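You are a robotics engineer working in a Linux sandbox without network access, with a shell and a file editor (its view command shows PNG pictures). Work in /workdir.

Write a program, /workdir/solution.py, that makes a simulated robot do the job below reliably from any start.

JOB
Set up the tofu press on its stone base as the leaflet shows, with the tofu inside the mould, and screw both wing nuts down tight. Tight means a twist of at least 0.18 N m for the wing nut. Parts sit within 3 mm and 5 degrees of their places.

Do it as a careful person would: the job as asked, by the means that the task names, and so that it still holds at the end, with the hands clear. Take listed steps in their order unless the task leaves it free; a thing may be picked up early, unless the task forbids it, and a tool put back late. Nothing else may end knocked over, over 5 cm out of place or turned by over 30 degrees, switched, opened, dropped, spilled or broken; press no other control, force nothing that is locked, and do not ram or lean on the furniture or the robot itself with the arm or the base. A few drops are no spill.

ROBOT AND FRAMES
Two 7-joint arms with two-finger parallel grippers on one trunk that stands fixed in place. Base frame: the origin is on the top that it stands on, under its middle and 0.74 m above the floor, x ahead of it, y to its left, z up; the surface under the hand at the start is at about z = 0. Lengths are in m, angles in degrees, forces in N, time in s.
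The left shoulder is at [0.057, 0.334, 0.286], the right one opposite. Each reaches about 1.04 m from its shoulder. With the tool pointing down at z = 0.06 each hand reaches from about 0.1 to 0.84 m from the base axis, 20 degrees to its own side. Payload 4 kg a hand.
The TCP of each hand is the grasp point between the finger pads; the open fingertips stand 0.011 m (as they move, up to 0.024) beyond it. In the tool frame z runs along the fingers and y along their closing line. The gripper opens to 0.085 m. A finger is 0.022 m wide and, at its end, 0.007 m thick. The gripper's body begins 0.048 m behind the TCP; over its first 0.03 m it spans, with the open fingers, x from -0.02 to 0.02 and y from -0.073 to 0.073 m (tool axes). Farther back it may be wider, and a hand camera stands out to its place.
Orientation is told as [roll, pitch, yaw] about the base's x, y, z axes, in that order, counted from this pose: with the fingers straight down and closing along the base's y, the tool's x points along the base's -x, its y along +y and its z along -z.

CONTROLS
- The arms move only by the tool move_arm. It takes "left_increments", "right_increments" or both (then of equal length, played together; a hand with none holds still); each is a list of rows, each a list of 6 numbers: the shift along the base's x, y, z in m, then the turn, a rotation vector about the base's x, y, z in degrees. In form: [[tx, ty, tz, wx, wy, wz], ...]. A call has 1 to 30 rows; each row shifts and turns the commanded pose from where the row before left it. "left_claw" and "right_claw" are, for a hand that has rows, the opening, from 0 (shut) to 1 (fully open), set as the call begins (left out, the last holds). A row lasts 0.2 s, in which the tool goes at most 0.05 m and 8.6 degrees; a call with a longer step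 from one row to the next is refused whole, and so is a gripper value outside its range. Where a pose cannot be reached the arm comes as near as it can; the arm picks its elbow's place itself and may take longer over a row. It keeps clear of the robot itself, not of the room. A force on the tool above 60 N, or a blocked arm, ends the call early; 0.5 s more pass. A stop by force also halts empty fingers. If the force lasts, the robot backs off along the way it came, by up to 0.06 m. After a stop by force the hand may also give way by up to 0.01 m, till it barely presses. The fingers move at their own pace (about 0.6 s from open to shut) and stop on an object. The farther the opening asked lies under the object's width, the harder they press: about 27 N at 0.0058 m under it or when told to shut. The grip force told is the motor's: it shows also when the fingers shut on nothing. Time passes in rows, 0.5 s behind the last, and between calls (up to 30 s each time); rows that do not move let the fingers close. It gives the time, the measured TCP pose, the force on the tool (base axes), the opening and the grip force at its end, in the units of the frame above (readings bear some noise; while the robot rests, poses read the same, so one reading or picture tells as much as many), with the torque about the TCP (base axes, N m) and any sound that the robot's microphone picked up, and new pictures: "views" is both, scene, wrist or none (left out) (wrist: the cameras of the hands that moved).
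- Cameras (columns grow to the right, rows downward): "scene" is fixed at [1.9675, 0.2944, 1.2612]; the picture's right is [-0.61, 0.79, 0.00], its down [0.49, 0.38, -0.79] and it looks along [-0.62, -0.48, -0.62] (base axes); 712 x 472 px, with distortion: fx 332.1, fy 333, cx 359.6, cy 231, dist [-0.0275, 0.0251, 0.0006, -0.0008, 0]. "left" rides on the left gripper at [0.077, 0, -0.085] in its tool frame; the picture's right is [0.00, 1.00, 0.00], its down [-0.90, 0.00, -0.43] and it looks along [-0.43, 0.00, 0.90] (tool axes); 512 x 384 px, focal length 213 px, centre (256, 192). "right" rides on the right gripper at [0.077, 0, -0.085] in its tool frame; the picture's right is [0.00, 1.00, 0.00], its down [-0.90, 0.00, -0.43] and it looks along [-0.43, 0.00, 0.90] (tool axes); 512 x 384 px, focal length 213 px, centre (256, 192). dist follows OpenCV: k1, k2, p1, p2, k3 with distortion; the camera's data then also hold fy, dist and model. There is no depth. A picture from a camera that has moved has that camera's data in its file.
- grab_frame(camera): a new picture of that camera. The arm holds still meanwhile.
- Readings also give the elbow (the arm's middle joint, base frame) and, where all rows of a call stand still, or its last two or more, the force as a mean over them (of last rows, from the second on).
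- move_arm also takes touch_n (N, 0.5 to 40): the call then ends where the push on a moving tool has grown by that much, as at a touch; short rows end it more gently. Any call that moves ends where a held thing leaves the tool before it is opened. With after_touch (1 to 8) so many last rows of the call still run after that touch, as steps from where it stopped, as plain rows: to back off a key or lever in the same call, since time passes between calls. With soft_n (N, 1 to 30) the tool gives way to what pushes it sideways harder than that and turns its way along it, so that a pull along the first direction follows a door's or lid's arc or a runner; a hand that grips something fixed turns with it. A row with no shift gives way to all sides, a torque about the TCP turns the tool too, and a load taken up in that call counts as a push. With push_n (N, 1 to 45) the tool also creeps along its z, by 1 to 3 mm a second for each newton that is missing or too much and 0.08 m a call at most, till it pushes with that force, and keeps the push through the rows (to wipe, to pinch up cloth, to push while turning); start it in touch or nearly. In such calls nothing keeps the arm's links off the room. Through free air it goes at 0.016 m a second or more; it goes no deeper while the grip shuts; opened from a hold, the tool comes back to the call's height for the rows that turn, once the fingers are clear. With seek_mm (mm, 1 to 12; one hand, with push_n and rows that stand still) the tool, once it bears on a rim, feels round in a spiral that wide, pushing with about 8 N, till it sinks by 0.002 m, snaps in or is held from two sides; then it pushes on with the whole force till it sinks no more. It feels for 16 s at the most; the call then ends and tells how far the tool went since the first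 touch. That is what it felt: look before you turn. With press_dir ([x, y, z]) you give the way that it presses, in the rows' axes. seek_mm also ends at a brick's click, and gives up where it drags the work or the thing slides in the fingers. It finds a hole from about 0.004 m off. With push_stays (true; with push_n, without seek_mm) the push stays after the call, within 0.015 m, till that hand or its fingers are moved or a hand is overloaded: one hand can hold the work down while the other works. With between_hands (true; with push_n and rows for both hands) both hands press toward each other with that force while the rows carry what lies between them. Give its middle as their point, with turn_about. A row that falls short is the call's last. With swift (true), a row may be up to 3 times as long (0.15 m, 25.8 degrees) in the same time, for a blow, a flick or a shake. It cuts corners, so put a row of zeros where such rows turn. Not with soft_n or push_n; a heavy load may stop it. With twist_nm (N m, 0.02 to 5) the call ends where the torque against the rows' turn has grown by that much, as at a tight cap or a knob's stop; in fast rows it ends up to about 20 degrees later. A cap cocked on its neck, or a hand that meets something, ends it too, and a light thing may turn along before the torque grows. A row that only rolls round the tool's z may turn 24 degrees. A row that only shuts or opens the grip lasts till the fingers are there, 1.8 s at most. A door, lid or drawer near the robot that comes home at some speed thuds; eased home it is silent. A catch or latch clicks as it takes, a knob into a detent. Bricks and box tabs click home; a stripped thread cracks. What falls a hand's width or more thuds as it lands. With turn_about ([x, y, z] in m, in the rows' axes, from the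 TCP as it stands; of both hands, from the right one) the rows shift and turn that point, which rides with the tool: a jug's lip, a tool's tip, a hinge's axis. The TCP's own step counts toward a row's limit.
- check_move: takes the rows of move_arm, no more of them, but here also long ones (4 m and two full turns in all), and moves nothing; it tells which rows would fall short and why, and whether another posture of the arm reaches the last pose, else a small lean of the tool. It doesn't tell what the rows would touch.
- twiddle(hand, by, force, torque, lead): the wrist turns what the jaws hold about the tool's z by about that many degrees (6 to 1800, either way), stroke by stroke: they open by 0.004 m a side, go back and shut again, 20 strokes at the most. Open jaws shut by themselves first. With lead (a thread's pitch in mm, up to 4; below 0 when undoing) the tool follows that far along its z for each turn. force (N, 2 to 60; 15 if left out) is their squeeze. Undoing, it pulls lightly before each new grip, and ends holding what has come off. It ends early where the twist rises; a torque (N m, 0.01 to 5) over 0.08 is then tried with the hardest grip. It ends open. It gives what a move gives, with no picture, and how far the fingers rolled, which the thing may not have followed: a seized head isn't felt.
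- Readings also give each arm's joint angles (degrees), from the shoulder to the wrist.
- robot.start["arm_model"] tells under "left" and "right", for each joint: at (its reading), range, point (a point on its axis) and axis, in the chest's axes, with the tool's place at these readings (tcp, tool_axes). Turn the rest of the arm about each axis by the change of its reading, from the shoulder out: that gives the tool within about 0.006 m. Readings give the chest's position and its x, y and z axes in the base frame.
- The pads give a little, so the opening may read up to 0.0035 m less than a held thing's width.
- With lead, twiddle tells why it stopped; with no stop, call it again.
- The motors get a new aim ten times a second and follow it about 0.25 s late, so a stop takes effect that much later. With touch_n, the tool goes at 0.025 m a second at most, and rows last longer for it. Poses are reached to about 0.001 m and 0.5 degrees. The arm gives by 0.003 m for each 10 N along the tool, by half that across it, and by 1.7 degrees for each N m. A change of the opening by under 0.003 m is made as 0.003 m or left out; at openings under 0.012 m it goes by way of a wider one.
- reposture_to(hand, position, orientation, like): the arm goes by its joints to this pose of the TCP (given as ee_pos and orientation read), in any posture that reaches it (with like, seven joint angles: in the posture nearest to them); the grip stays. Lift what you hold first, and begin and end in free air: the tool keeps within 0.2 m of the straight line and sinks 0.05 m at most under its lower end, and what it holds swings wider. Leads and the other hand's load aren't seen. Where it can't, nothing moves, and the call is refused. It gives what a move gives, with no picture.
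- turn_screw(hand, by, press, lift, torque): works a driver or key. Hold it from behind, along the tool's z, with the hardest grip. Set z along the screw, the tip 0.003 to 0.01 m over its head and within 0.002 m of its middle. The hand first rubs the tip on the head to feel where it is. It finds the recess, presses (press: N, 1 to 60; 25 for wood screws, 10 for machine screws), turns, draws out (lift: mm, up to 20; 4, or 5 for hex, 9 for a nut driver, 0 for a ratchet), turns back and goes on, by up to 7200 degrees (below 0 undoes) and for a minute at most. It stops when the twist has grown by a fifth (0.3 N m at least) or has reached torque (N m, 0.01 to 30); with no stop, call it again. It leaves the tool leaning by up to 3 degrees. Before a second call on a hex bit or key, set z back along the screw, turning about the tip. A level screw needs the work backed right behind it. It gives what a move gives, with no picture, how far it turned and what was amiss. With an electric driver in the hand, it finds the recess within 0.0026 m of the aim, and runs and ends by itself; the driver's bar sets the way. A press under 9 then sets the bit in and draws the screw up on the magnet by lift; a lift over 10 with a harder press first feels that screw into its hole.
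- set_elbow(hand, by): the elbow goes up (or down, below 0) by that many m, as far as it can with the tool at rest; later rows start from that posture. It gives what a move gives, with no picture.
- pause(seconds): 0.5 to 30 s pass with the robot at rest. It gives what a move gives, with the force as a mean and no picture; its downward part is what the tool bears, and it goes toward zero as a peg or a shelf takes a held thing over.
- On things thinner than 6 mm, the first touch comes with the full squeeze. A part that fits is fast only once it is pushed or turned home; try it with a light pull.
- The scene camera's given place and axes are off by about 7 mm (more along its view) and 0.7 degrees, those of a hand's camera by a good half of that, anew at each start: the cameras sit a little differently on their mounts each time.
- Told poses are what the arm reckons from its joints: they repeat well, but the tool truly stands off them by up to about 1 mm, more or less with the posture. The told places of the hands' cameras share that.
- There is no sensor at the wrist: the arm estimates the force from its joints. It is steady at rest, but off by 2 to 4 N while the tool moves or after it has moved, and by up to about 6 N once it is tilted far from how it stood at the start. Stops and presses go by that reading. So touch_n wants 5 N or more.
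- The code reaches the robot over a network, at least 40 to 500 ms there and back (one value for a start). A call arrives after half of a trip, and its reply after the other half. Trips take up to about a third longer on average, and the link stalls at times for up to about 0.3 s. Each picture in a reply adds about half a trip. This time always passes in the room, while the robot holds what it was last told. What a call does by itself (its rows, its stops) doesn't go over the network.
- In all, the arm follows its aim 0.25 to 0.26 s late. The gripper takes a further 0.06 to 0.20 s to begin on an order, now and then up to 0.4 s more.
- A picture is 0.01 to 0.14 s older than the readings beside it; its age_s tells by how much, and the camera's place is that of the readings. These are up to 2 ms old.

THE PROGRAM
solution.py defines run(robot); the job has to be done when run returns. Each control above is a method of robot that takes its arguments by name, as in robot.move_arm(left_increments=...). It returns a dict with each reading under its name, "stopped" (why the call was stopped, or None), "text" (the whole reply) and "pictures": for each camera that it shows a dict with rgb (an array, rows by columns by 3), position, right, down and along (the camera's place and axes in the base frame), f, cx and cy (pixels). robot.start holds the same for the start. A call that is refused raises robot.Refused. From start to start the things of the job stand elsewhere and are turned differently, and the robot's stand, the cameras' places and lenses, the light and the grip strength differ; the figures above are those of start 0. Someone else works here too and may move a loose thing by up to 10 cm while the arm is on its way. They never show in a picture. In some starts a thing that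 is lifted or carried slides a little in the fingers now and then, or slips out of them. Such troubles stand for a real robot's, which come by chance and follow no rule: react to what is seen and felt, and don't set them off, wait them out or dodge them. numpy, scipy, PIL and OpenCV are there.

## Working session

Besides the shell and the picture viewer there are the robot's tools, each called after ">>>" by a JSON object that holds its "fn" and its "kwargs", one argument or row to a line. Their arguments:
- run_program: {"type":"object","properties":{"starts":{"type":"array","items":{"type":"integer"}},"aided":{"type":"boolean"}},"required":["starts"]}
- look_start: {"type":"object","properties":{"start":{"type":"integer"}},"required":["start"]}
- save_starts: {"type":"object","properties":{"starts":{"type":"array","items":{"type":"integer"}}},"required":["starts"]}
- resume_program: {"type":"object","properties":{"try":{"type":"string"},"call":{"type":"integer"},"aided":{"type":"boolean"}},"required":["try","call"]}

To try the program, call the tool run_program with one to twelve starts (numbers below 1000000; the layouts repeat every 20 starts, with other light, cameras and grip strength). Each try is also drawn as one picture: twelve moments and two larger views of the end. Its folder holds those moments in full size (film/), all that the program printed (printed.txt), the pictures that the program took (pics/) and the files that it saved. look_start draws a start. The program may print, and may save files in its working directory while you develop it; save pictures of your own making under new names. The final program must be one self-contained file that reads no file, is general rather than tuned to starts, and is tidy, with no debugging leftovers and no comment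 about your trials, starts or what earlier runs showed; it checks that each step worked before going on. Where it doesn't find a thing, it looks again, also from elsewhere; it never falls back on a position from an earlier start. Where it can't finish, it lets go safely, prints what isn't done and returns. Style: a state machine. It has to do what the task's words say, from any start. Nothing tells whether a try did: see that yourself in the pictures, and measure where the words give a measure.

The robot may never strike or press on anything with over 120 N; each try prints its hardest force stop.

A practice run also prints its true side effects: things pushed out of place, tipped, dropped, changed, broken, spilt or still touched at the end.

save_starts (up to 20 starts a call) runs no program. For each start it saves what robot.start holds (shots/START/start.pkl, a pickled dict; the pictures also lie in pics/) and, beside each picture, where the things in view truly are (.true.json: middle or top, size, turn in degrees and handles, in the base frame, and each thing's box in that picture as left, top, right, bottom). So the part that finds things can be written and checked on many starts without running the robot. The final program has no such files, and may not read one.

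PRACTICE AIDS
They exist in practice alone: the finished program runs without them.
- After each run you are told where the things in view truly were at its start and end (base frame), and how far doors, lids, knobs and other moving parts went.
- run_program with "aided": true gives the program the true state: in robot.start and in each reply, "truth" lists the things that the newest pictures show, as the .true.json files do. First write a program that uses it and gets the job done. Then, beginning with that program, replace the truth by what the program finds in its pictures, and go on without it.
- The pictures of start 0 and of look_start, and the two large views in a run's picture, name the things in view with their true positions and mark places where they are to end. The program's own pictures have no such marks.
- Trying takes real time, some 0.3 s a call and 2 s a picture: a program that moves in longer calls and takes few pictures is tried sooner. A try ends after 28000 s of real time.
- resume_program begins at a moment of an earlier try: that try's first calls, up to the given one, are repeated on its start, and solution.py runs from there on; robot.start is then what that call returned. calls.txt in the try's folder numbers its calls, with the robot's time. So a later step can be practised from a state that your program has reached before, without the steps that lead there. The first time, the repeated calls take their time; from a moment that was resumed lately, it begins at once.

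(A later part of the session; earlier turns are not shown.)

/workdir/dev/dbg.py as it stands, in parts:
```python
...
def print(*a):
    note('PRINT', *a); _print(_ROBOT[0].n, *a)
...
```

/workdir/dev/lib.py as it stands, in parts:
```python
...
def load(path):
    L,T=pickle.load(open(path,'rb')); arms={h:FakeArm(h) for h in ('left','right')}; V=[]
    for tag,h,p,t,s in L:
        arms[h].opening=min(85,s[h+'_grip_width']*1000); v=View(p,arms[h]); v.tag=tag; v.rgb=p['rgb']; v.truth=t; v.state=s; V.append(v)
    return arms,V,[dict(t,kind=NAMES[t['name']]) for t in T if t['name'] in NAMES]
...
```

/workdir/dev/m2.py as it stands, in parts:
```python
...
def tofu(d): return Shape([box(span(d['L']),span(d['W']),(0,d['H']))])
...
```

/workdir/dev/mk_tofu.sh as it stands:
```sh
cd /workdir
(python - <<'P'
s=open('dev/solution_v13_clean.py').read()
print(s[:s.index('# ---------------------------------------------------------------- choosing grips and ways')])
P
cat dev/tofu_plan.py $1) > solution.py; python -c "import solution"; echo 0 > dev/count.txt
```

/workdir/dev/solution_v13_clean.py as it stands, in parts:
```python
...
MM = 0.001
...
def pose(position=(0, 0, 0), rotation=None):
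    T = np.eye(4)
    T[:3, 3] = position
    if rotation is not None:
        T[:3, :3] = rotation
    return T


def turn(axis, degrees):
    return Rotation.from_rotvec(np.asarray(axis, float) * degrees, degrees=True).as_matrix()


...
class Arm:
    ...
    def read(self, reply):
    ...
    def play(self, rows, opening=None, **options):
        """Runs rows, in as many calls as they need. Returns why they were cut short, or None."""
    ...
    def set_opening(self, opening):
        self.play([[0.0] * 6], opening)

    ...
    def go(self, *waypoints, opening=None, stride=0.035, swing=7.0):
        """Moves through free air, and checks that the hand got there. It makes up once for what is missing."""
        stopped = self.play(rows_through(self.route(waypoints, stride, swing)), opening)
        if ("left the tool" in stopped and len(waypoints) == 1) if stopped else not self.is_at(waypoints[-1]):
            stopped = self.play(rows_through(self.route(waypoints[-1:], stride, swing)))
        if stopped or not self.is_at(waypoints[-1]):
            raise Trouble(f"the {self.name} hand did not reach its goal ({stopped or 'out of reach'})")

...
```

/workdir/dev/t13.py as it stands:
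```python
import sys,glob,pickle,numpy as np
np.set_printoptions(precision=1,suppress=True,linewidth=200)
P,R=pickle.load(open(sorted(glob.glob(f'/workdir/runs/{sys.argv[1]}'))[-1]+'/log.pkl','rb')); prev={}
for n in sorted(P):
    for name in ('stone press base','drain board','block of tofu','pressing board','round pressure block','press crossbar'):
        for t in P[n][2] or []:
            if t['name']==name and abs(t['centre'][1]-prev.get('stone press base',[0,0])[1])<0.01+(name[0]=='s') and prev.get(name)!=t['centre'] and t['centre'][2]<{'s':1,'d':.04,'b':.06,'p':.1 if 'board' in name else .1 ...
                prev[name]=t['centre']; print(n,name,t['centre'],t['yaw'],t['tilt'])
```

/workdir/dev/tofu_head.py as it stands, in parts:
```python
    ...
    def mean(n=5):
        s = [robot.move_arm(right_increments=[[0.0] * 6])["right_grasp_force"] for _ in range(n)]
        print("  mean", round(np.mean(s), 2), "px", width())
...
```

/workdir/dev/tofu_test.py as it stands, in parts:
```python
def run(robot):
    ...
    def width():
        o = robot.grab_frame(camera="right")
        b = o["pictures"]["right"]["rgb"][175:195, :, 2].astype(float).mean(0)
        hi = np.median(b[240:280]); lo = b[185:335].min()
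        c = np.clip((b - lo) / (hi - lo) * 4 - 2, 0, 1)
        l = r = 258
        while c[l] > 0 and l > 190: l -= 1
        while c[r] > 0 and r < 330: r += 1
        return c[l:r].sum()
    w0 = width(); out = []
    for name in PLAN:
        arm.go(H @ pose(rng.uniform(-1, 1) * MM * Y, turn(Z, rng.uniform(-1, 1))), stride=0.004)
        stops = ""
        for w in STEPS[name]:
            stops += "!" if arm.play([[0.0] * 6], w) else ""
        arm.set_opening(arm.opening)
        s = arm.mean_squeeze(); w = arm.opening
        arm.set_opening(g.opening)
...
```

>>> {"fn": "run_program", "kwargs": {
  "starts": [209,210,211,212,213,214,215,216,217,218],
  "aided": true
}}

```text
start 209: the program ran to its end; ended at 230 s after 197 calls; force stops 0; side effects: tofu curd broken; picture: runs/078_start209/film.png
truly, at the start (base frame, m): stone press base middle [0.522, 0.015, 0.076], turned -62.0 degrees; drain board middle [0.574, -0.282, 0.019], turned 91.0 degrees; block of tofu middle [0.463, -0.335, 0.023], turned 91.0 degrees; pressing board middle [0.376, -0.216, 0.024], turned -92.0 degrees; round pressure block middle [0.477, -0.214, 0.023], turned -2.0 degrees; press crossbar middle [0.45, 0.406, 0.02], turned -180.0 degrees; long mould board middle [0.49, 0.28, 0.035], turned 90.0 degrees; short mould board middle [0.59, 0.28, 0.035], turned 90.0 degrees; long mould board middle [0.44, 0.28, 0.035], turned 90.0 degrees; short mould board middle [0.54, 0.28, 0.035], turned 90.0 degrees; wing nut middle [0.272, -0.292, 0.009], turned 71.0 degrees; wing nut middle [0.34, 0.326, 0.014], turned 10.0 degrees; mould board tray middle [0.475, 0.315, 0.009], turned 90.0 degrees; tofu tray middle [0.494, -0.284, 0.007], turned 91.0 degrees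; tofu press leaflet middle [0.189, 0.013, 0.133], turned 88.0 degrees; patchwork cloth middle [0.271, 0.583, 0.024], its own corners [[0.268, 0.595, 0.006], [0.3, 0.699, 0.006], [0.241, 0.546, 0.031], [0.302, 0.53, 0.014]], 15% lying open
truly, at the end (base frame, m): stone press base middle [0.522, 0.015, 0.076], turned -62.0 degrees; drain board middle [0.574, -0.282, 0.019], turned 91.0 degrees; block of tofu middle [0.463, -0.336, 0.023], turned 90.0 degrees; pressing board middle [0.376, -0.216, 0.024], turned -92.0 degrees; round pressure block middle [0.477, -0.214, 0.023], turned -2.0 degrees; press crossbar middle [0.45, 0.406, 0.02], turned -180.0 degrees; long mould board middle [0.49, 0.28, 0.035], turned 90.0 degrees; short mould board middle [0.59, 0.28, 0.035], turned 90.0 degrees; long mould board middle [0.44, 0.28, 0.035], turned 90.0 degrees; short mould board middle [0.54, 0.28, 0.035], turned 90.0 degrees; wing nut middle [0.272, -0.292, 0.009], turned 71.0 degrees; wing nut middle [0.34, 0.326, 0.014], turned 10.0 degrees; tofu tray middle [0.494, -0.284, 0.007], turned 91.0 degrees; mould board tray middle [0.475, 0.315, 0.009], turned 90.0 degrees; patchwork cloth middle [0.271, 0.583, 0.024], its own corners [[0.268, 0.595, 0.006], [0.3, 0.699, 0.006], [0.241, 0.546, 0.031], [0.302, 0.53, 0.014]], 15% lying open; flat bamboo basket middle [0.295, 0.595, 0.018], turned 90.0 degrees
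B end 47.6 depth/F [5.  2.8] [1.2 1.3] 22:49.8 23:47.1 25!1:47.4

start 210: the program ran to its end; ended at 249 s after 196 calls; force stops 0; side effects: none; picture: runs/078_start210/film.png
truly, at the start (base frame, m): stone press base middle [0.536, 0.008, 0.076], turned 2.0 degrees; drain board middle [0.609, -0.268, 0.019], turned 89.0 degrees; block of tofu middle [0.496, -0.317, 0.023], turned 89.0 degrees; pressing board middle [0.415, -0.316, 0.024], turned 89.0 degrees; round pressure block middle [0.511, -0.168, 0.023], turned -144.0 degrees; press crossbar middle [0.603, 0.413, 0.02], turned -11.0 degrees; long mould board middle [0.54, 0.28, 0.035], turned 90.0 degrees; short mould board middle [0.64, 0.28, 0.035], turned 90.0 degrees; long mould board middle [0.49, 0.28, 0.035], turned 90.0 degrees; short mould board middle [0.59, 0.28, 0.035], turned 90.0 degrees; wing nut middle [0.301, -0.316, 0.009], turned 174.0 degrees; wing nut middle [0.438, 0.355, 0.014], turned 26.0 degrees; tofu tray middle [0.529, -0.267, 0.007], turned 89.0 degrees; mould board tray middle [0.525, 0.315, 0.009], turned 90.0 degrees; tofu press leaflet middle [0.242, 0.043, 0.133], turned 89.0 degrees
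truly, at the end (base frame, m): stone press base middle [0.536, 0.008, 0.076], turned 2.0 degrees; drain board middle [0.609, -0.268, 0.019], turned 89.0 degrees; block of tofu middle [0.498, -0.314, 0.023], turned 88.0 degrees; pressing board middle [0.415, -0.316, 0.024], turned 89.0 degrees; round pressure block middle [0.511, -0.168, 0.023], turned -144.0 degrees; press crossbar middle [0.603, 0.413, 0.02], turned -11.0 degrees; long mould board middle [0.54, 0.28, 0.035], turned 90.0 degrees; short mould board middle [0.64, 0.28, 0.035], turned 90.0 degrees; long mould board middle [0.49, 0.28, 0.035], turned 90.0 degrees; short mould board middle [0.59, 0.28, 0.035], turned 90.0 degrees; wing nut middle [0.301, -0.316, 0.009], turned 174.0 degrees; wing nut middle [0.438, 0.355, 0.014], turned 26.0 degrees; tofu tray middle [0.529, -0.267, 0.007], turned 89.0 degrees; mould board tray middle [0.525, 0.315, 0.009], turned 90.0 degrees; tofu press leaflet middle [0.242, 0.043, 0.133], turned 89.0 degrees
G end 51.9 depth/F [5.8 3. ] [0.7 0.6]

start 211: the program ran to its end; ended at 187 s after 164 calls; force stops 0; side effects: tofu curd broken; picture: runs/078_start211/film.png
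truly, at the start (base frame, m): stone press base middle [0.501, 0.067, 0.076], turned -145.0 degrees; drain board middle [0.584, -0.218, 0.019], turned 90.0 degrees; block of tofu middle [0.472, -0.268, 0.023], turned 90.0 degrees; pressing board middle [0.391, -0.268, 0.024], turned 90.0 degrees; round pressure block middle [0.49, -0.175, 0.023], turned 2.0 degrees; press crossbar middle [0.475, 0.45, 0.02], turned -180.0 degrees; long mould board middle [0.49, 0.33, 0.035], turned 90.0 degrees; short mould board middle [0.59, 0.33, 0.035], turned 90.0 degrees; long mould board middle [0.44, 0.33, 0.035], turned 90.0 degrees; short mould board middle [0.54, 0.33, 0.035], turned 90.0 degrees; wing nut middle [0.361, -0.146, 0.014], turned -175.0 degrees; wing nut middle [0.342, 0.308, 0.014], turned -135.0 degrees; mould board tray middle [0.475, 0.365, 0.009], turned 90.0 degrees; tofu press leaflet middle [0.189, -0.041, 0.133], turned 93.0 degrees; tofu tray middle [0.504, -0.218, 0.007], turned 90.0 degrees; patchwork cloth middle [0.271, 0.633, 0.024], its own corners [[0.268, 0.645, 0.006], [0.3, 0.749, 0.006], [0.241, 0.596, 0.031], [0.302, 0.58, 0.014]], 15% lying open
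truly, at the end (base frame, m): stone press base middle [0.501, 0.067, 0.076], turned -145.0 degrees; drain board middle [0.584, -0.218, 0.019], turned 90.0 degrees; block of tofu middle [0.472, -0.264, 0.023], turned 91.0 degrees; pressing board middle [0.391, -0.268, 0.024], turned 90.0 degrees; round pressure block middle [0.49, -0.175, 0.023], turned 2.0 degrees; press crossbar middle [0.475, 0.45, 0.02], turned -180.0 degrees; long mould board middle [0.49, 0.33, 0.035], turned 90.0 degrees; short mould board middle [0.59, 0.33, 0.035], turned 90.0 degrees; long mould board middle [0.44, 0.33, 0.035], turned 90.0 degrees; short mould board middle [0.54, 0.33, 0.035], turned 90.0 degrees; wing nut middle [0.361, -0.146, 0.014], turned -175.0 degrees; wing nut middle [0.342, 0.308, 0.014], turned -135.0 degrees; tofu tray middle [0.504, -0.218, 0.007], turned 90.0 degrees; mould board tray middle [0.475, 0.365, 0.009], turned 90.0 degrees; red lunch tier middle [0.405, -0.306, -0.216], turned 90.0 degrees; blue lunch tier middle [0.4, -0.15, -0.221], turned 90.0 degrees
A end 38.7 depth/F [5.6 3.5] [1.7 2.6] 3!0:51.1 4:49.8 5!0:49.1 6!0:48.0 7!0:47.2 8!0:46.9 9!0:46.3 10!0:46.0 11!0:45.6 12:44.6 14!0:44.2 16!0:44.0 18!0:43.3 19!0:43.0 21!0:41.5 24!0:41.4 26!0:41.3 27:40.3 28!0:39.8 29!0:39.4 30!0:38.8

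start 212: the program ran to its end; ended at 187 s after 197 calls; force stops 0; side effects: tofu curd broken; picture: runs/078_start212/film.png
truly, at the start (base frame, m): stone press base middle [0.58, -0.03, 0.076], turned 38.0 degrees; drain board middle [0.61, -0.321, 0.019], turned 92.0 degrees; block of tofu middle [0.499, -0.374, 0.023], turned 92.0 degrees; pressing board middle [0.408, -0.346, 0.024], turned -94.0 degrees; round pressure block middle [0.493, -0.254, 0.023], turned 92.0 degrees; press crossbar middle [0.525, 0.35, 0.02], turned -180.0 degrees; long mould board middle [0.54, 0.23, 0.035], turned 90.0 degrees; short mould board middle [0.64, 0.23, 0.035], turned 90.0 degrees; long mould board middle [0.49, 0.23, 0.035], turned 90.0 degrees; short mould board middle [0.59, 0.23, 0.035], turned 90.0 degrees; wing nut middle [0.325, -0.33, 0.009], turned 67.0 degrees; wing nut middle [0.32, 0.262, 0.009], turned 139.0 degrees; tofu press leaflet middle [0.24, -0.03, 0.133], turned 90.0 degrees; mould board tray middle [0.525, 0.265, 0.009], turned 90.0 degrees; tofu tray middle [0.53, -0.323, 0.007], turned 92.0 degrees
truly, at the end (base frame, m): stone press base middle [0.58, -0.03, 0.076], turned 38.0 degrees; drain board middle [0.61, -0.321, 0.019], turned 92.0 degrees; block of tofu middle [0.499, -0.378, 0.023], turned 92.0 degrees; pressing board middle [0.409, -0.347, 0.024], turned -94.0 degrees; round pressure block middle [0.493, -0.255, 0.023], turned 92.0 degrees; press crossbar middle [0.525, 0.35, 0.02], turned -180.0 degrees; long mould board middle [0.54, 0.23, 0.035], turned 90.0 degrees; short mould board middle [0.64, 0.23, 0.035], turned 90.0 degrees; long mould board middle [0.49, 0.23, 0.035], turned 90.0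 degrees; short mould board middle [0.59, 0.23, 0.035], turned 90.0 degrees; wing nut middle [0.325, -0.33, 0.009], turned 67.0 degrees; wing nut middle [0.32, 0.262, 0.009], turned 139.0 degrees; tofu tray middle [0.53, -0.323, 0.007], turned 92.0 degrees; mould board tray middle [0.525, 0.265, 0.009], turned 90.0 degrees; tofu press leaflet middle [0.24, -0.03, 0.133], turned 90.0 degrees
F end 48.5 depth/F [5.6 2.3] [0.5 0.6] 3!1:52.4 13!0:51.5 15!1:49.8 17!1:48.6 21!1:48.7 31!0:47.8

start 213: the program ran to its end; ended at 251 s after 229 calls; force stops 0; side effects: none; picture: runs/078_start213/film.png
truly, at the start (base frame, m): stone press base middle [0.532, 0.034, 0.076], turned -12.0 degrees; drain board middle [0.605, -0.225, 0.019], turned 90.0 degrees; block of tofu middle [0.493, -0.275, 0.023], turned 90.0 degrees; pressing board middle [0.412, -0.275, 0.024], turned 90.0 degrees; round pressure block middle [0.49, -0.155, 0.023], turned 90.0 degrees; press crossbar middle [0.535, 0.44, 0.02], turned -1.0 degrees; long mould board middle [0.54, 0.33, 0.035], turned 90.0 degrees; short mould board middle [0.64, 0.33, 0.035], turned 90.0 degrees; long mould board middle [0.49, 0.33, 0.035], turned 90.0 degrees; short mould board middle [0.59, 0.33, 0.035], turned 90.0 degrees; wing nut middle [0.307, -0.191, 0.009], turned -88.0 degrees; wing nut middle [0.427, 0.306, 0.014], turned -169.0 degrees; tofu tray middle [0.525, -0.225, 0.007], turned 90.0 degrees; mould board tray middle [0.525, 0.365, 0.009], turned 90.0 degrees; tofu press leaflet middle [0.244, 0.069, 0.133], turned 90.0 degrees
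truly, at the end (base frame, m): stone press base middle [0.532, 0.034, 0.076], turned -12.0 degrees; drain board middle [0.605, -0.225, 0.019], turned 90.0 degrees; block of tofu middle [0.493, -0.273, 0.023], turned 89.0 degrees; pressing board middle [0.412, -0.275, 0.024], turned 90.0 degrees; round pressure block middle [0.49, -0.155, 0.023], turned 90.0 degrees; press crossbar middle [0.535, 0.44, 0.02], turned -1.0 degrees; long mould board middle [0.54, 0.33, 0.035], turned 90.0 degrees; short mould board middle [0.64, 0.33, 0.035], turned 90.0 degrees; long mould board middle [0.49, 0.33, 0.035], turned 90.0 degrees; short mould board middle [0.59, 0.33, 0.035], turned 90.0 degrees; wing nut middle [0.307, -0.191, 0.009], turned -88.0 degrees; wing nut middle [0.427, 0.306, 0.014], turned -169.0 degrees; tofu tray middle [0.525, -0.225, 0.007], turned 90.0 degrees; mould board tray middle [0.525, 0.365, 0.009], turned 90.0 degrees; tofu press leaflet middle [0.244, 0.069, 0.133], turned 90.0 degrees
C end 50.6 depth/F [4.1 1.9] [2.  1.1] 1!2:51.8 3!2:52.1 4!2:51.6 6!2:51.6 7!2:51.0 8!2:51.1 10!2:51.5 15!2:51.0 17!2:50.9 27!1!2:50.6 29!2:50.6 30!2:50.3 31!2:50.8

start 214: the program ran to its end; ended at 163 s after 197 calls; force stops 0; side effects: none; picture: runs/078_start214/film.png
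truly, at the start (base frame, m): stone press base middle [0.56, -0.064, 0.076], turned -25.0 degrees; drain board middle [0.624, -0.367, 0.019], turned 89.0 degrees; block of tofu middle [0.511, -0.415, 0.023], turned 89.0 degrees; pressing board middle [0.335, -0.372, 0.019], turned -119.0 degrees; round pressure block middle [0.516, -0.262, 0.023], turned -99.0 degrees; press crossbar middle [0.525, 0.3, 0.02], turned -180.0 degrees; long mould board middle [0.54, 0.18, 0.035], turned 90.0 degrees; short mould board middle [0.64, 0.18, 0.035], turned 90.0 degrees; long mould board middle [0.49, 0.18, 0.035], turned 90.0 degrees; short mould board middle [0.59, 0.18, 0.035], turned 90.0 degrees; wing nut middle [0.451, -0.328, 0.014], turned 103.0 degrees; wing nut middle [0.441, 0.238, 0.014], turned 6.0 degrees; mould board tray middle [0.525, 0.215, 0.009], turned 90.0 degrees; tofu press leaflet middle [0.234, -0.07, 0.133], turned 94.0 degrees; tofu tray middle [0.544, -0.365, 0.007], turned 89.0 degrees; patchwork cloth middle [0.32, 0.483, 0.024], its own corners [[0.317, 0.495, 0.006], [0.35, 0.599, 0.006], [0.291, 0.447, 0.031], [0.352, 0.43, 0.014]], 15% lying open
truly, at the end (base frame, m): stone press base middle [0.56, -0.064, 0.076], turned -25.0 degrees; drain board middle [0.624, -0.367, 0.019], turned 89.0 degrees; block of tofu middle [0.512, -0.418, 0.023], turned 90.0 degrees; pressing board middle [0.335, -0.372, 0.019], turned -119.0 degrees; round pressure block middle [0.516, -0.262, 0.023], turned -99.0 degrees; press crossbar middle [0.525, 0.3, 0.02], turned -180.0 degrees; long mould board middle [0.54, 0.18, 0.035], turned 90.0 degrees; short mould board middle [0.64, 0.18, 0.035], turned 90.0 degrees; long mould board middle [0.49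, 0.18, 0.035], turned 90.0 degrees; short mould board middle [0.59, 0.18, 0.035], turned 90.0 degrees; wing nut middle [0.45, -0.325, 0.014], turned 103.0 degrees; wing nut middle [0.441, 0.238, 0.014], turned 6.0 degrees; tofu tray middle [0.544, -0.365, 0.007], turned 89.0 degrees; mould board tray middle [0.525, 0.215, 0.009], turned 90.0 degrees; tofu press leaflet middle [0.234, -0.07, 0.133], turned 94.0 degrees; patchwork cloth middle [0.32, 0.483, 0.024], its own corners [[0.317, 0.495, 0.006], [0.35, 0.599, 0.006], [0.291, 0.447, 0.031], [0.352, 0.43, 0.014]], 15% lying open
G end 51.8 depth/F [4.8 2.4] [0.4 0.3]

start 215: the program ran to its end; ended at 210 s after 197 calls; force stops 0; side effects: tofu curd broken; picture: runs/078_start215/film.png
truly, at the start (base frame, m): stone press base middle [0.496, -0.025, 0.076], turned -150.0 degrees; drain board middle [0.563, -0.315, 0.019], turned 95.0 degrees; block of tofu middle [0.456, -0.376, 0.023], turned 95.0 degrees; pressing board middle [0.376, -0.383, 0.024], turned 95.0 degrees; round pressure block middle [0.442, -0.256, 0.023], turned 95.0 degrees; press crossbar middle [0.477, 0.356, 0.02], turned 179.0 degrees; long mould board middle [0.49, 0.236, 0.035], turned 89.0 degrees; short mould board middle [0.59, 0.234, 0.035], turned 89.0 degrees; long mould board middle [0.44, 0.236, 0.035], turned 89.0 degrees; short mould board middle [0.54, 0.235, 0.035], turned 89.0 degrees; wing nut middle [0.269, -0.324, 0.009], turned 148.0 degrees; wing nut middle [0.346, 0.17, 0.014], turned 37.0 degrees; mould board tray middle [0.475, 0.271, 0.009], turned 89.0 degrees; tofu press leaflet middle [0.192, -0.03, 0.133], turned 92.0 degrees; tofu tray middle [0.483, -0.323, 0.007], turned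 95.0 degrees
truly, at the end (base frame, m): stone press base middle [0.496, -0.025, 0.076], turned -150.0 degrees; drain board middle [0.563, -0.315, 0.019], turned 95.0 degrees; block of tofu middle [0.457, -0.379, 0.023], turned 95.0 degrees; pressing board middle [0.376, -0.383, 0.024], turned 95.0 degrees; round pressure block middle [0.442, -0.257, 0.023], turned 95.0 degrees; press crossbar middle [0.477, 0.356, 0.02], turned 179.0 degrees; long mould board middle [0.49, 0.236, 0.035], turned 89.0 degrees; short mould board middle [0.59, 0.234, 0.035], turned 89.0 degrees; long mould board middle [0.44, 0.236, 0.035], turned 89.0 degrees; short mould board middle [0.54, 0.235, 0.035], turned 89.0 degrees; wing nut middle [0.269, -0.324, 0.009], turned 148.0 degrees; wing nut middle [0.346, 0.17, 0.014], turned 37.0 degrees; tofu tray middle [0.483, -0.323, 0.007], turned 95.0 degrees; mould board tray middle [0.475, 0.271, 0.009], turned 89.0 degrees; tofu press leaflet middle [0.192, -0.03, 0.133], turned 92.0 degrees
B end 41.6 depth/F [5.2 2.5] [1.4 0.8] 0:49.2 3:46.7 18:45.5 20:43.6 24:42.0

start 216: the program ran to its end; ended at 159 s after 164 calls; force stops 0; side effects: none; picture: runs/078_start216/film.png
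truly, at the start (base frame, m): stone press base middle [0.467, 0.009, 0.076], turned -156.0 degrees; drain board middle [0.567, -0.27, 0.019], turned 91.0 degrees; block of tofu middle [0.456, -0.322, 0.023], turned 91.0 degrees; pressing board middle [0.375, -0.323, 0.024], turned 91.0 degrees; round pressure block middle [0.451, -0.202, 0.023], turned 91.0 degrees; press crossbar middle [0.494, 0.41, 0.02], turned -15.0 degrees; long mould board middle [0.49, 0.28, 0.035], turned 90.0 degrees; short mould board middle [0.59, 0.28, 0.035], turned 90.0 degrees; long mould board middle [0.44, 0.28, 0.035], turned 90.0 degrees; short mould board middle [0.54, 0.28, 0.035], turned 90.0 degrees; wing nut middle [0.343, -0.218, 0.014], turned -180.0 degrees; wing nut middle [0.358, 0.304, 0.014], turned -104.0 degrees; mould board tray middle [0.475, 0.315, 0.009], turned 90.0 degrees; tofu tray middle [0.487, -0.271, 0.007], turned 91.0 degrees; tofu press leaflet middle [0.192, 0.02, 0.133], turned 88.0 degrees; patchwork cloth middle [0.271, 0.583, 0.024], its own corners [[0.268, 0.595, 0.006], [0.3, 0.699, 0.006], [0.241, 0.546, 0.031], [0.302, 0.53, 0.014]], 15% lying open
truly, at the end (base frame, m): stone press base middle [0.467, 0.009, 0.076], turned -156.0 degrees; drain board middle [0.567, -0.27, 0.019], turned 91.0 degrees; block of tofu middle [0.456, -0.318, 0.023], turned 91.0 degrees; pressing board middle [0.375, -0.323, 0.024], turned 91.0 degrees; round pressure block middle [0.451, -0.202, 0.023], turned 91.0 degrees; press crossbar middle [0.494, 0.41, 0.02], turned -15.0 degrees; long mould board middle [0.49, 0.28, 0.035], turned 90.0 degrees; short mould board middle [0.59, 0.28, 0.035], turned 90.0 degrees; long mould board middle [0.44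, 0.28, 0.035], turned 90.0 degrees; short mould board middle [0.54, 0.28, 0.035], turned 90.0 degrees; wing nut middle [0.343, -0.218, 0.014], turned -180.0 degrees; wing nut middle [0.358, 0.304, 0.014], turned -104.0 degrees; tofu tray middle [0.487, -0.271, 0.007], turned 91.0 degrees; mould board tray middle [0.475, 0.315, 0.009], turned 90.0 degrees; patchwork cloth middle [0.271, 0.583, 0.024], its own corners [[0.268, 0.595, 0.006], [0.3, 0.699, 0.006], [0.241, 0.546, 0.031], [0.302, 0.53, 0.014]], 15% lying open; tofu press leaflet middle [0.192, 0.02, 0.133], turned 88.0 degrees
A end 50.4 depth/F [5.  2.5] [0.4 0.5] 8:50.7

start 217: the program ran to its end; ended at 217 s after 197 calls; force stops 0; side effects: tofu curd broken; picture: runs/078_start217/film.png
truly, at the start (base frame, m): stone press base middle [0.566, 0.017, 0.076], turned 56.0 degrees; drain board middle [0.611, -0.284, 0.019], turned 91.0 degrees; block of tofu middle [0.5, -0.336, 0.023], turned 91.0 degrees; pressing board middle [0.419, -0.337, 0.024], turned 91.0 degrees; round pressure block middle [0.495, -0.216, 0.023], turned 91.0 degrees; press crossbar middle [0.525, 0.4, 0.02], turned -180.0 degrees; long mould board middle [0.54, 0.28, 0.035], turned 90.0 degrees; short mould board middle [0.64, 0.28, 0.035], turned 90.0 degrees; long mould board middle [0.49, 0.28, 0.035], turned 90.0 degrees; short mould board middle [0.59, 0.28, 0.035], turned 90.0 degrees; wing nut middle [0.417, -0.217, 0.017], turned 91.0 degrees; wing nut middle [0.398, 0.206, 0.014], turned 132.0 degrees; tofu press leaflet middle [0.242, 0.03, 0.133], turned 88.0 degrees; mould board tray middle [0.525, 0.315, 0.009], turned 90.0 degrees; tofu tray middle [0.531, -0.285, 0.007],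 turned 91.0 degrees
truly, at the end (base frame, m): stone press base middle [0.566, 0.017, 0.076], turned 56.0 degrees; drain board middle [0.611, -0.284, 0.019], turned 91.0 degrees; block of tofu middle [0.5, -0.338, 0.023], turned 91.0 degrees; pressing board middle [0.419, -0.337, 0.024], turned 91.0 degrees; round pressure block middle [0.495, -0.216, 0.023], turned 91.0 degrees; press crossbar middle [0.525, 0.4, 0.02], turned -180.0 degrees; long mould board middle [0.54, 0.28, 0.035], turned 90.0 degrees; short mould board middle [0.64, 0.28, 0.035], turned 90.0 degrees; long mould board middle [0.49, 0.28, 0.035], turned 90.0 degrees; short mould board middle [0.59, 0.28, 0.035], turned 90.0 degrees; wing nut middle [0.417, -0.217, 0.017], turned 91.0 degrees; wing nut middle [0.398, 0.206, 0.014], turned 132.0 degrees; tofu tray middle [0.531, -0.285, 0.007], turned 91.0 degrees; tofu press leaflet middle [0.242, 0.03, 0.133], turned 88.0 degrees; mould board tray middle [0.525, 0.315, 0.009], turned 90.0 degrees
F end 29.9 depth/F [5.3 3.5] [1.3 1.7] 3!1:48.7 4!1:46.6 6!1:44.4 9!0!1:42.2 13!1:40.5 14!1:38.6 15!1:37.3 19:36.4 22!0:34.9 26:33.3 27:30.7 29:29.9 31!1:29.7

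start 218: the program ran to its end; ended at 205 s after 229 calls; force stops 0; side effects: tofu curd broken; picture: runs/078_start218/film.png
truly, at the start (base frame, m): stone press base middle [0.527, 0.053, 0.076], turned -8.0 degrees; drain board middle [0.628, -0.284, 0.019], turned 91.0 degrees; block of tofu middle [0.517, -0.336, 0.023], turned 91.0 degrees; pressing board middle [0.436, -0.337, 0.024], turned 91.0 degrees; round pressure block middle [0.3, -0.37, 0.018], turned -34.0 degrees; press crossbar middle [0.525, 0.4, 0.02], turned -180.0 degrees; long mould board middle [0.54, 0.28, 0.035], turned 90.0 degrees; short mould board middle [0.64, 0.28, 0.035], turned 90.0 degrees; long mould board middle [0.49, 0.28, 0.035], turned 90.0 degrees; short mould board middle [0.59, 0.28, 0.035], turned 90.0 degrees; wing nut middle [0.449, -0.194, 0.014], turned -87.0 degrees; wing nut middle [0.391, 0.25, 0.014], turned -123.0 degrees; tofu press leaflet middle [0.244, 0.039, 0.133], turned 91.0 degrees; mould board tray middle [0.525, 0.315, 0.009], turned 90.0 degrees; tofu tray middle [0.548, -0.285, 0.007], turned 91.0 degrees
truly, at the end (base frame, m): stone press base middle [0.527, 0.053, 0.076], turned -8.0 degrees; drain board middle [0.628, -0.284, 0.019], turned 91.0 degrees; block of tofu middle [0.516, -0.336, 0.023], turned 91.0 degrees; pressing board middle [0.436, -0.337, 0.024], turned 91.0 degrees; round pressure block middle [0.3, -0.37, 0.018], turned -34.0 degrees; press crossbar middle [0.525, 0.4, 0.02], turned -180.0 degrees; long mould board middle [0.54, 0.28, 0.035], turned 90.0 degrees; short mould board middle [0.64, 0.28, 0.035], turned 90.0 degrees; long mould board middle [0.49, 0.28, 0.035], turned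 90.0 degrees; short mould board middle [0.59, 0.28, 0.035], turned 90.0 degrees; wing nut middle [0.449, -0.192, 0.014], turned -87.0 degrees; wing nut middle [0.391, 0.25, 0.014], turned -123.0 degrees; tofu tray middle [0.548, -0.285, 0.007], turned 91.0 degrees; lunch box tray middle [0.395, -0.42, -0.233], turned 90.0 degrees; tofu press leaflet middle [0.244, 0.039, 0.133], turned 91.0 degrees; mould board tray middle [0.525, 0.315, 0.009], turned 90.0 degrees
C end 45.0 depth/F [4.8 2.3] [0.3 0.6] 2!2:49.6 24!2:49.0 25!2:46.8 30!2:45.2
```

```bash
cd /workdir && python - <<'E'
s=open('dev/tofu_test.py').read()
i=s.index("    w0 = width(); out = []")
s=s[:i]+'''    w0 = np.mean([width(), width()]); W = 52; hist = [52]; log = []
    for k in range(TRIALS):
        name = PLAN[k % len(PLAN)]
        arm.go(H @ pose(rng.uniform(-1, 1) * MM * Y, turn(Z, rng.uniform(-1, 1))), stride=0.004)
        stops = 0; opens = []
        for j, w in enumerate(STEPS[name]):
            stops += bool(arm.play([[0.0] * 6], W + w)); opens.append(arm.opening - W)
        arm.set_opening(arm.opening)
        held = (W - arm.opening, arm.squeeze)
        arm.set_opening(W + 9.2)
        now = 52 * width() / w0
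        if now < W - 0.7: now = (now + 52 * width() / w0) / 2
        log.append((name, W, now, stops, *held, opens))
        if now < W - 0.9: hist = []
        hist.append(now); W = min(52, np.median(hist[-3:]))
    import pickle; pickle.dump(log, open("tofu.pkl", "wb"))
    print("end", round(W, 1))
'''
open('dev/tofu_test3.py','w').write(s)
open('dev/tofu_sum.py','w').write('''import sys,glob,pickle,numpy as np
R={}
for f in sorted(sum([glob.glob(f"/workdir/runs/{p}*/tofu.pkl") for p in sys.argv[1:]],[])):
    L=pickle.load(open(f,"rb")); print(f.split("/")[3], " ".join(f"{n}{'!'*s}{W-now:.1f}" for n,W,now,s,d,F,o in L if W-now>0.9 or s)[:230])
    for r in L: R.setdefault(r[0],[]).append(r[1:6])
for n,r in sorted(R.items()):
    r=np.array(r); d=r[:,0]-r[:,1]
    print(n,len(r),"dent>0.9:",(d>0.9).sum(),">2:",(d>2).sum(),"max %.1f"%d.max(),"stops",int((r[:,2]>0).sum()),"depth %.1f+-%.1f F %.1f+-%.1f"%(r[:,3].mean(),r[:,3].std(),r[:,4].mean(),r[:,4].std()),"weak",(r[:,4]<1.3).sum())
''')
E
cat > dev/tofu_plan.py <<'E'

STEPS = {"A": [-6.4], "G": [3, -6], "H": [1.8, -5.5], "I": [5, -6], "J": [3, -4.8], "K": [-4.8]}
PLAN = "GHIJKA"
TRIALS = 60
E
sh dev/mk_tofu.sh dev/tofu_test3.py
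```

```text
(no output)
```

>>> {"fn": "run_program", "kwargs": {
  "starts": [211,215,217,218,333,212],
  "aided": true
}}

```text
start 211: the program ran to its end; ended at 384 s after 359 calls; force stops 0; side effects: tofu curd broken; picture: runs/079_start211/film.png
truly, at the start (base frame, m): stone press base middle [0.501, 0.067, 0.076], turned -145.0 degrees; drain board middle [0.584, -0.218, 0.019], turned 90.0 degrees; block of tofu middle [0.472, -0.268, 0.023], turned 90.0 degrees; pressing board middle [0.391, -0.268, 0.024], turned 90.0 degrees; round pressure block middle [0.49, -0.175, 0.023], turned 2.0 degrees; press crossbar middle [0.475, 0.45, 0.02], turned -180.0 degrees; long mould board middle [0.49, 0.33, 0.035], turned 90.0 degrees; short mould board middle [0.59, 0.33, 0.035], turned 90.0 degrees; long mould board middle [0.44, 0.33, 0.035], turned 90.0 degrees; short mould board middle [0.54, 0.33, 0.035], turned 90.0 degrees; wing nut middle [0.361, -0.146, 0.014], turned -175.0 degrees; wing nut middle [0.342, 0.308, 0.014], turned -135.0 degrees; mould board tray middle [0.475, 0.365, 0.009], turned 90.0 degrees; tofu press leaflet middle [0.189, -0.041, 0.133], turned 93.0 degrees; tofu tray middle [0.504, -0.218, 0.007], turned 90.0 degrees; patchwork cloth middle [0.271, 0.633, 0.024], its own corners [[0.268, 0.645, 0.006], [0.3, 0.749, 0.006], [0.241, 0.596, 0.031], [0.302, 0.58, 0.014]], 15% lying open
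truly, at the end (base frame, m): stone press base middle [0.501, 0.067, 0.076], turned -145.0 degrees; drain board middle [0.584, -0.218, 0.019], turned 90.0 degrees; block of tofu middle [0.471, -0.264, 0.023], turned 91.0 degrees; pressing board middle [0.391, -0.268, 0.024], turned 90.0 degrees; round pressure block middle [0.49, -0.175, 0.023], turned 2.0 degrees; press crossbar middle [0.475, 0.45, 0.02], turned -180.0 degrees; long mould board middle [0.49, 0.33, 0.035], turned 90.0 degrees; short mould board middle [0.59, 0.33, 0.035], turned 90.0 degrees; long mould board middle [0.44, 0.33, 0.035], turned 90.0 degrees; short mould board middle [0.54, 0.33, 0.035], turned 90.0 degrees; wing nut middle [0.361, -0.146, 0.014], turned -175.0 degrees; wing nut middle [0.342, 0.308, 0.014], turned -135.0 degrees; tofu tray middle [0.504, -0.218, 0.007], turned 90.0 degrees; mould board tray middle [0.475, 0.365, 0.009], turned 90.0 degrees; red lunch tier middle [0.405, -0.306, -0.216], turned 90.0 degrees; blue lunch tier middle [0.4, -0.15, -0.221], turned 90.0 degrees
end 41.3

start 215: the program ran to its end; ended at 365 s after 352 calls; force stops 0; side effects: tofu curd broken; picture: runs/079_start215/film.png
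truly, at the start (base frame, m): stone press base middle [0.496, -0.025, 0.076], turned -150.0 degrees; drain board middle [0.563, -0.315, 0.019], turned 95.0 degrees; block of tofu middle [0.456, -0.376, 0.023], turned 95.0 degrees; pressing board middle [0.376, -0.383, 0.024], turned 95.0 degrees; round pressure block middle [0.442, -0.256, 0.023], turned 95.0 degrees; press crossbar middle [0.477, 0.356, 0.02], turned 179.0 degrees; long mould board middle [0.49, 0.236, 0.035], turned 89.0 degrees; short mould board middle [0.59, 0.234, 0.035], turned 89.0 degrees; long mould board middle [0.44, 0.236, 0.035], turned 89.0 degrees; short mould board middle [0.54, 0.235, 0.035], turned 89.0 degrees; wing nut middle [0.269, -0.324, 0.009], turned 148.0 degrees; wing nut middle [0.346, 0.17, 0.014], turned 37.0 degrees; mould board tray middle [0.475, 0.271, 0.009], turned 89.0 degrees; tofu press leaflet middle [0.192, -0.03, 0.133], turned 92.0 degrees; tofu tray middle [0.483, -0.323, 0.007], turned 95.0 degrees
truly, at the end (base frame, m): stone press base middle [0.496, -0.025, 0.076], turned -150.0 degrees; drain board middle [0.563, -0.316, 0.019], turned 95.0 degrees; block of tofu middle [0.457, -0.382, 0.023], turned 96.0 degrees; pressing board middle [0.375, -0.383, 0.024], turned 95.0 degrees; round pressure block middle [0.442, -0.257, 0.023], turned 95.0 degrees; press crossbar middle [0.477, 0.356, 0.02], turned 179.0 degrees; long mould board middle [0.49, 0.236, 0.035], turned 89.0 degrees; short mould board middle [0.59, 0.234, 0.035], turned 89.0 degrees; long mould board middle [0.44, 0.236, 0.035], turned 89.0 degrees; short mould board middle [0.54, 0.235, 0.035], turned 89.0 degrees; wing nut middle [0.269, -0.324, 0.009], turned 148.0 degrees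; wing nut middle [0.346, 0.17, 0.014], turned 37.0 degrees; tofu tray middle [0.483, -0.323, 0.007], turned 95.0 degrees; mould board tray middle [0.475, 0.271, 0.009], turned 89.0 degrees; tofu press leaflet middle [0.192, -0.03, 0.133], turned 92.0 degrees
end 37.6

start 217: the program ran to its end; ended at 336 s after 353 calls; force stops 0; side effects: tofu curd broken; picture: runs/079_start217/film.png
truly, at the start (base frame, m): stone press base middle [0.566, 0.017, 0.076], turned 56.0 degrees; drain board middle [0.611, -0.284, 0.019], turned 91.0 degrees; block of tofu middle [0.5, -0.336, 0.023], turned 91.0 degrees; pressing board middle [0.419, -0.337, 0.024], turned 91.0 degrees; round pressure block middle [0.495, -0.216, 0.023], turned 91.0 degrees; press crossbar middle [0.525, 0.4, 0.02], turned -180.0 degrees; long mould board middle [0.54, 0.28, 0.035], turned 90.0 degrees; short mould board middle [0.64, 0.28, 0.035], turned 90.0 degrees; long mould board middle [0.49, 0.28, 0.035], turned 90.0 degrees; short mould board middle [0.59, 0.28, 0.035], turned 90.0 degrees; wing nut middle [0.417, -0.217, 0.017], turned 91.0 degrees; wing nut middle [0.398, 0.206, 0.014], turned 132.0 degrees; tofu press leaflet middle [0.242, 0.03, 0.133], turned 88.0 degrees; mould board tray middle [0.525, 0.315, 0.009], turned 90.0 degrees; tofu tray middle [0.531, -0.285, 0.007], turned 91.0 degrees
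truly, at the end (base frame, m): stone press base middle [0.566, 0.017, 0.076], turned 56.0 degrees; drain board middle [0.611, -0.284, 0.019], turned 91.0 degrees; block of tofu middle [0.5, -0.341, 0.023], turned 91.0 degrees; pressing board middle [0.419, -0.337, 0.024], turned 91.0 degrees; round pressure block middle [0.495, -0.216, 0.023], turned 91.0 degrees; press crossbar middle [0.525, 0.4, 0.02], turned -180.0 degrees; long mould board middle [0.54, 0.28, 0.035], turned 90.0 degrees; short mould board middle [0.64, 0.28, 0.035], turned 90.0 degrees; long mould board middle [0.49, 0.28, 0.035], turned 90.0 degrees; short mould board middle [0.59, 0.28, 0.035], turned 90.0 degrees; wing nut middle [0.417, -0.217, 0.017], turned 91.0 degrees; wing nut middle [0.398, 0.206, 0.014], turned 132.0 degrees; tofu tray middle [0.531, -0.286, 0.007], turned 91.0 degrees; tofu press leaflet middle [0.242, 0.03, 0.133], turned 88.0 degrees; mould board tray middle [0.525, 0.315, 0.009], turned 90.0 degrees
end 41.8

start 218: the program ran to its end; ended at 280 s after 353 calls; force stops 0; side effects: tofu curd broken; picture: runs/079_start218/film.png
truly, at the start (base frame, m): stone press base middle [0.527, 0.053, 0.076], turned -8.0 degrees; drain board middle [0.628, -0.284, 0.019], turned 91.0 degrees; block of tofu middle [0.517, -0.336, 0.023], turned 91.0 degrees; pressing board middle [0.436, -0.337, 0.024], turned 91.0 degrees; round pressure block middle [0.3, -0.37, 0.018], turned -34.0 degrees; press crossbar middle [0.525, 0.4, 0.02], turned -180.0 degrees; long mould board middle [0.54, 0.28, 0.035], turned 90.0 degrees; short mould board middle [0.64, 0.28, 0.035], turned 90.0 degrees; long mould board middle [0.49, 0.28, 0.035],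 turned 90.0 degrees; short mould board middle [0.59, 0.28, 0.035], turned 90.0 degrees; wing nut middle [0.449, -0.194, 0.014], turned -87.0 degrees; wing nut middle [0.391, 0.25, 0.014], turned -123.0 degrees; tofu press leaflet middle [0.244, 0.039, 0.133], turned 91.0 degrees; mould board tray middle [0.525, 0.315, 0.009], turned 90.0 degrees; tofu tray middle [0.548, -0.285, 0.007], turned 91.0 degrees
truly, at the end (base frame, m): stone press base middle [0.527, 0.053, 0.076], turned -8.0 degrees; drain board middle [0.628, -0.284, 0.019], turned 91.0 degrees; block of tofu middle [0.515, -0.338, 0.023], turned 91.0 degrees; pressing board middle [0.436, -0.337, 0.024], turned 91.0 degrees; round pressure block middle [0.3, -0.37, 0.018], turned -34.0 degrees; press crossbar middle [0.525, 0.4, 0.02], turned -180.0 degrees; long mould board middle [0.54, 0.28, 0.035], turned 90.0 degrees; short mould board middle [0.64, 0.28, 0.035], turned 90.0 degrees; long mould board middle [0.49, 0.28, 0.035], turned 90.0 degrees; short mould board middle [0.59, 0.28, 0.035], turned 90.0 degrees; wing nut middle [0.449, -0.192, 0.014], turned -87.0 degrees; wing nut middle [0.391, 0.25, 0.014], turned -123.0 degrees; tofu tray middle [0.548, -0.285, 0.007], turned 91.0 degrees; lunch box tray middle [0.395, -0.42, -0.233], turned 90.0 degrees; tofu press leaflet middle [0.244, 0.039, 0.133], turned 91.0 degrees; mould board tray middle [0.525, 0.315, 0.009], turned 90.0 degrees
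end 36.8

start 333: the program ran to its end; ended at 385 s after 346 calls; force stops 0; side effects: tofu curd broken; picture: runs/079_start333/film.png
truly, at the start (base frame, m): stone press base middle [0.532, 0.034, 0.076], turned -12.0 degrees; drain board middle [0.605, -0.225, 0.019], turned 90.0 degrees; block of tofu middle [0.493, -0.275, 0.023], turned 90.0 degrees; pressing board middle [0.412, -0.275, 0.024], turned 90.0 degrees; round pressure block middle [0.49, -0.155, 0.023], turned 90.0 degrees; press crossbar middle [0.535, 0.44, 0.02], turned -1.0 degrees; long mould board middle [0.54, 0.33, 0.035], turned 90.0 degrees; short mould board middle [0.64, 0.33, 0.035], turned 90.0 degrees; long mould board middle [0.49, 0.33, 0.035], turned 90.0 degrees; short mould board middle [0.59, 0.33, 0.035], turned 90.0 degrees; wing nut middle [0.307, -0.191, 0.009], turned -88.0 degrees; wing nut middle [0.427, 0.306, 0.014], turned -169.0 degrees; tofu tray middle [0.525, -0.225, 0.007], turned 90.0 degrees; mould board tray middle [0.525, 0.365, 0.009], turned 90.0 degrees; tofu press leaflet middle [0.244, 0.069, 0.133], turned 90.0 degrees; patchwork cloth middle [0.321, 0.633, 0.024], its own corners [[0.318, 0.645, 0.006], [0.35, 0.749, 0.006], [0.291, 0.596, 0.031], [0.352, 0.58, 0.014]], 15% lying open
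truly, at the end (base frame, m): stone press base middle [0.532, 0.034, 0.076], turned -12.0 degrees; drain board middle [0.605, -0.225, 0.019], turned 90.0 degrees; block of tofu middle [0.493, -0.263, 0.023], turned 90.0 degrees; pressing board middle [0.412, -0.275, 0.024], turned 90.0 degrees; round pressure block middle [0.49, -0.155, 0.023], turned 90.0 degrees; press crossbar middle [0.535, 0.44, 0.02], turned -1.0 degrees; long mould board middle [0.54, 0.33, 0.035], turned 90.0 degrees; short mould board middle [0.64, 0.33, 0.035], turned 90.0 degrees; long mould board middle [0.49, 0.33, 0.035], turned 90.0 degrees; short mould board middle [0.59, 0.33, 0.035], turned 90.0 degrees; wing nut middle [0.307, -0.191, 0.009], turned -88.0 degrees; wing nut middle [0.427, 0.306, 0.014], turned -169.0 degrees; tofu tray middle [0.525, -0.225, 0.007], turned 90.0 degrees; mould board tray middle [0.525, 0.365, 0.009], turned 90.0 degrees; tofu press leaflet middle [0.244, 0.069, 0.133], turned 90.0 degrees; patchwork cloth middle [0.321, 0.633, 0.024], its own corners [[0.318, 0.645, 0.006], [0.35, 0.749, 0.006], [0.291, 0.596, 0.031], [0.352, 0.58, 0.014]], 15% lying open
end 48.5

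start 212: the program ran to its end; ended at 321 s after 353 calls; force stops 0; side effects: tofu curd broken; picture: runs/079_start212/film.png
truly, at the start (base frame, m): stone press base middle [0.58, -0.03, 0.076], turned 38.0 degrees; drain board middle [0.61, -0.321, 0.019], turned 92.0 degrees; block of tofu middle [0.499, -0.374, 0.023], turned 92.0 degrees; pressing board middle [0.408, -0.346, 0.024], turned -94.0 degrees; round pressure block middle [0.493, -0.254, 0.023], turned 92.0 degrees; press crossbar middle [0.525, 0.35, 0.02], turned -180.0 degrees; long mould board middle [0.54, 0.23, 0.035], turned 90.0 degrees; short mould board middle [0.64, 0.23, 0.035], turned 90.0 degrees; long mould board middle [0.49, 0.23, 0.035], turned 90.0 degrees; short mould board middle [0.59, 0.23, 0.035], turned 90.0 degrees; wing nut middle [0.325, -0.33, 0.009], turned 67.0 degrees; wing nut middle [0.32, 0.262, 0.009], turned 139.0 degrees; tofu press leaflet middle [0.24, -0.03, 0.133], turned 90.0 degrees; mould board tray middle [0.525, 0.265, 0.009], turned 90.0 degrees; tofu tray middle [0.53, -0.323, 0.007], turned 92.0 degrees
truly, at the end (base frame, m): stone press base middle [0.58, -0.03, 0.076], turned 38.0 degrees; drain board middle [0.61, -0.321, 0.019], turned 92.0 degrees; block of tofu middle [0.499, -0.381, 0.023], turned 91.0 degrees; pressing board middle [0.408, -0.347, 0.024], turned -94.0 degrees; round pressure block middle [0.493, -0.255, 0.023], turned 92.0 degrees; press crossbar middle [0.525, 0.35, 0.02], turned -180.0 degrees; long mould board middle [0.54, 0.23, 0.035], turned 90.0 degrees; short mould board middle [0.64, 0.23, 0.035], turned 90.0 degrees; long mould board middle [0.49, 0.23, 0.035], turned 90.0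 degrees; short mould board middle [0.59, 0.23, 0.035], turned 90.0 degrees; wing nut middle [0.325, -0.33, 0.009], turned 67.0 degrees; wing nut middle [0.32, 0.262, 0.009], turned 139.0 degrees; tofu tray middle [0.53, -0.324, 0.007], turned 92.0 degrees; mould board tray middle [0.525, 0.265, 0.009], turned 90.0 degrees; tofu press leaflet middle [0.24, -0.03, 0.133], turned 90.0 degrees
end 42.7
```

```bash
cd /workdir && python dev/tofu_sum.py 079
```

```text
079_start211 J!-0.2 A!1.0 G!0.7 H!0.7 I!1.3 J!-0.3 A!1.1 G!0.5 J!0.4 G!-0.1 J!-0.3 A!0.6 G!0.8 H!0.3 K!0.3 A!0.7 G0.9 H!-0.5 A!0.7 A!0.9 G!0.4 J!-0.4 G!0.7 J!-0.2 K!-0.1 A!1.2
079_start212 A2.2 G1.2 K!-0.0 A!0.4 A!-0.6 I1.1 K!-0.0 J!0.1 I!0.3 A!-0.1 H!0.2 I0.9 A0.9
079_start215 A!-0.4 G4.1 J!1.7 G2.4 K!-0.2 H2.2 K!-0.4 A!2.2 I!-0.0 J!-0.1 I!0.3 J1.5 J!-0.2
079_start217 G2.6 H1.4 K!1.0 A2.1 H1.6 H!-0.1 H!-0.5
079_start218 G!0.3 I3.4 G!0.5 K!0.2 G2.5 I2.7 H!2.0 I3.0 K!0.0
079_start333 A!3.0
A 60 dent>0.9: 8 >2: 4 max 3.0 stops 13 depth 5.4+-1.2 F 3.4+-2.3 weak 6
G 60 dent>0.9: 6 >2: 4 max 4.1 stops 8 depth 5.6+-1.4 F 3.6+-2.9 weak 5
H 60 dent>0.9: 4 >2: 1 max 2.2 stops 7 depth 5.1+-1.1 F 2.8+-0.9 weak 2
I 60 dent>0.9: 6 >2: 3 max 3.4 stops 4 depth 5.6+-1.1 F 3.2+-1.0 weak 1
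J 60 dent>0.9: 2 >2: 0 max 1.7 stops 10 depth 4.6+-1.0 F 2.6+-1.4 weak 3
K 60 dent>0.9: 1 >2: 0 max 1.0 stops 9 depth 4.6+-1.0 F 2.5+-0.9 weak 3
```

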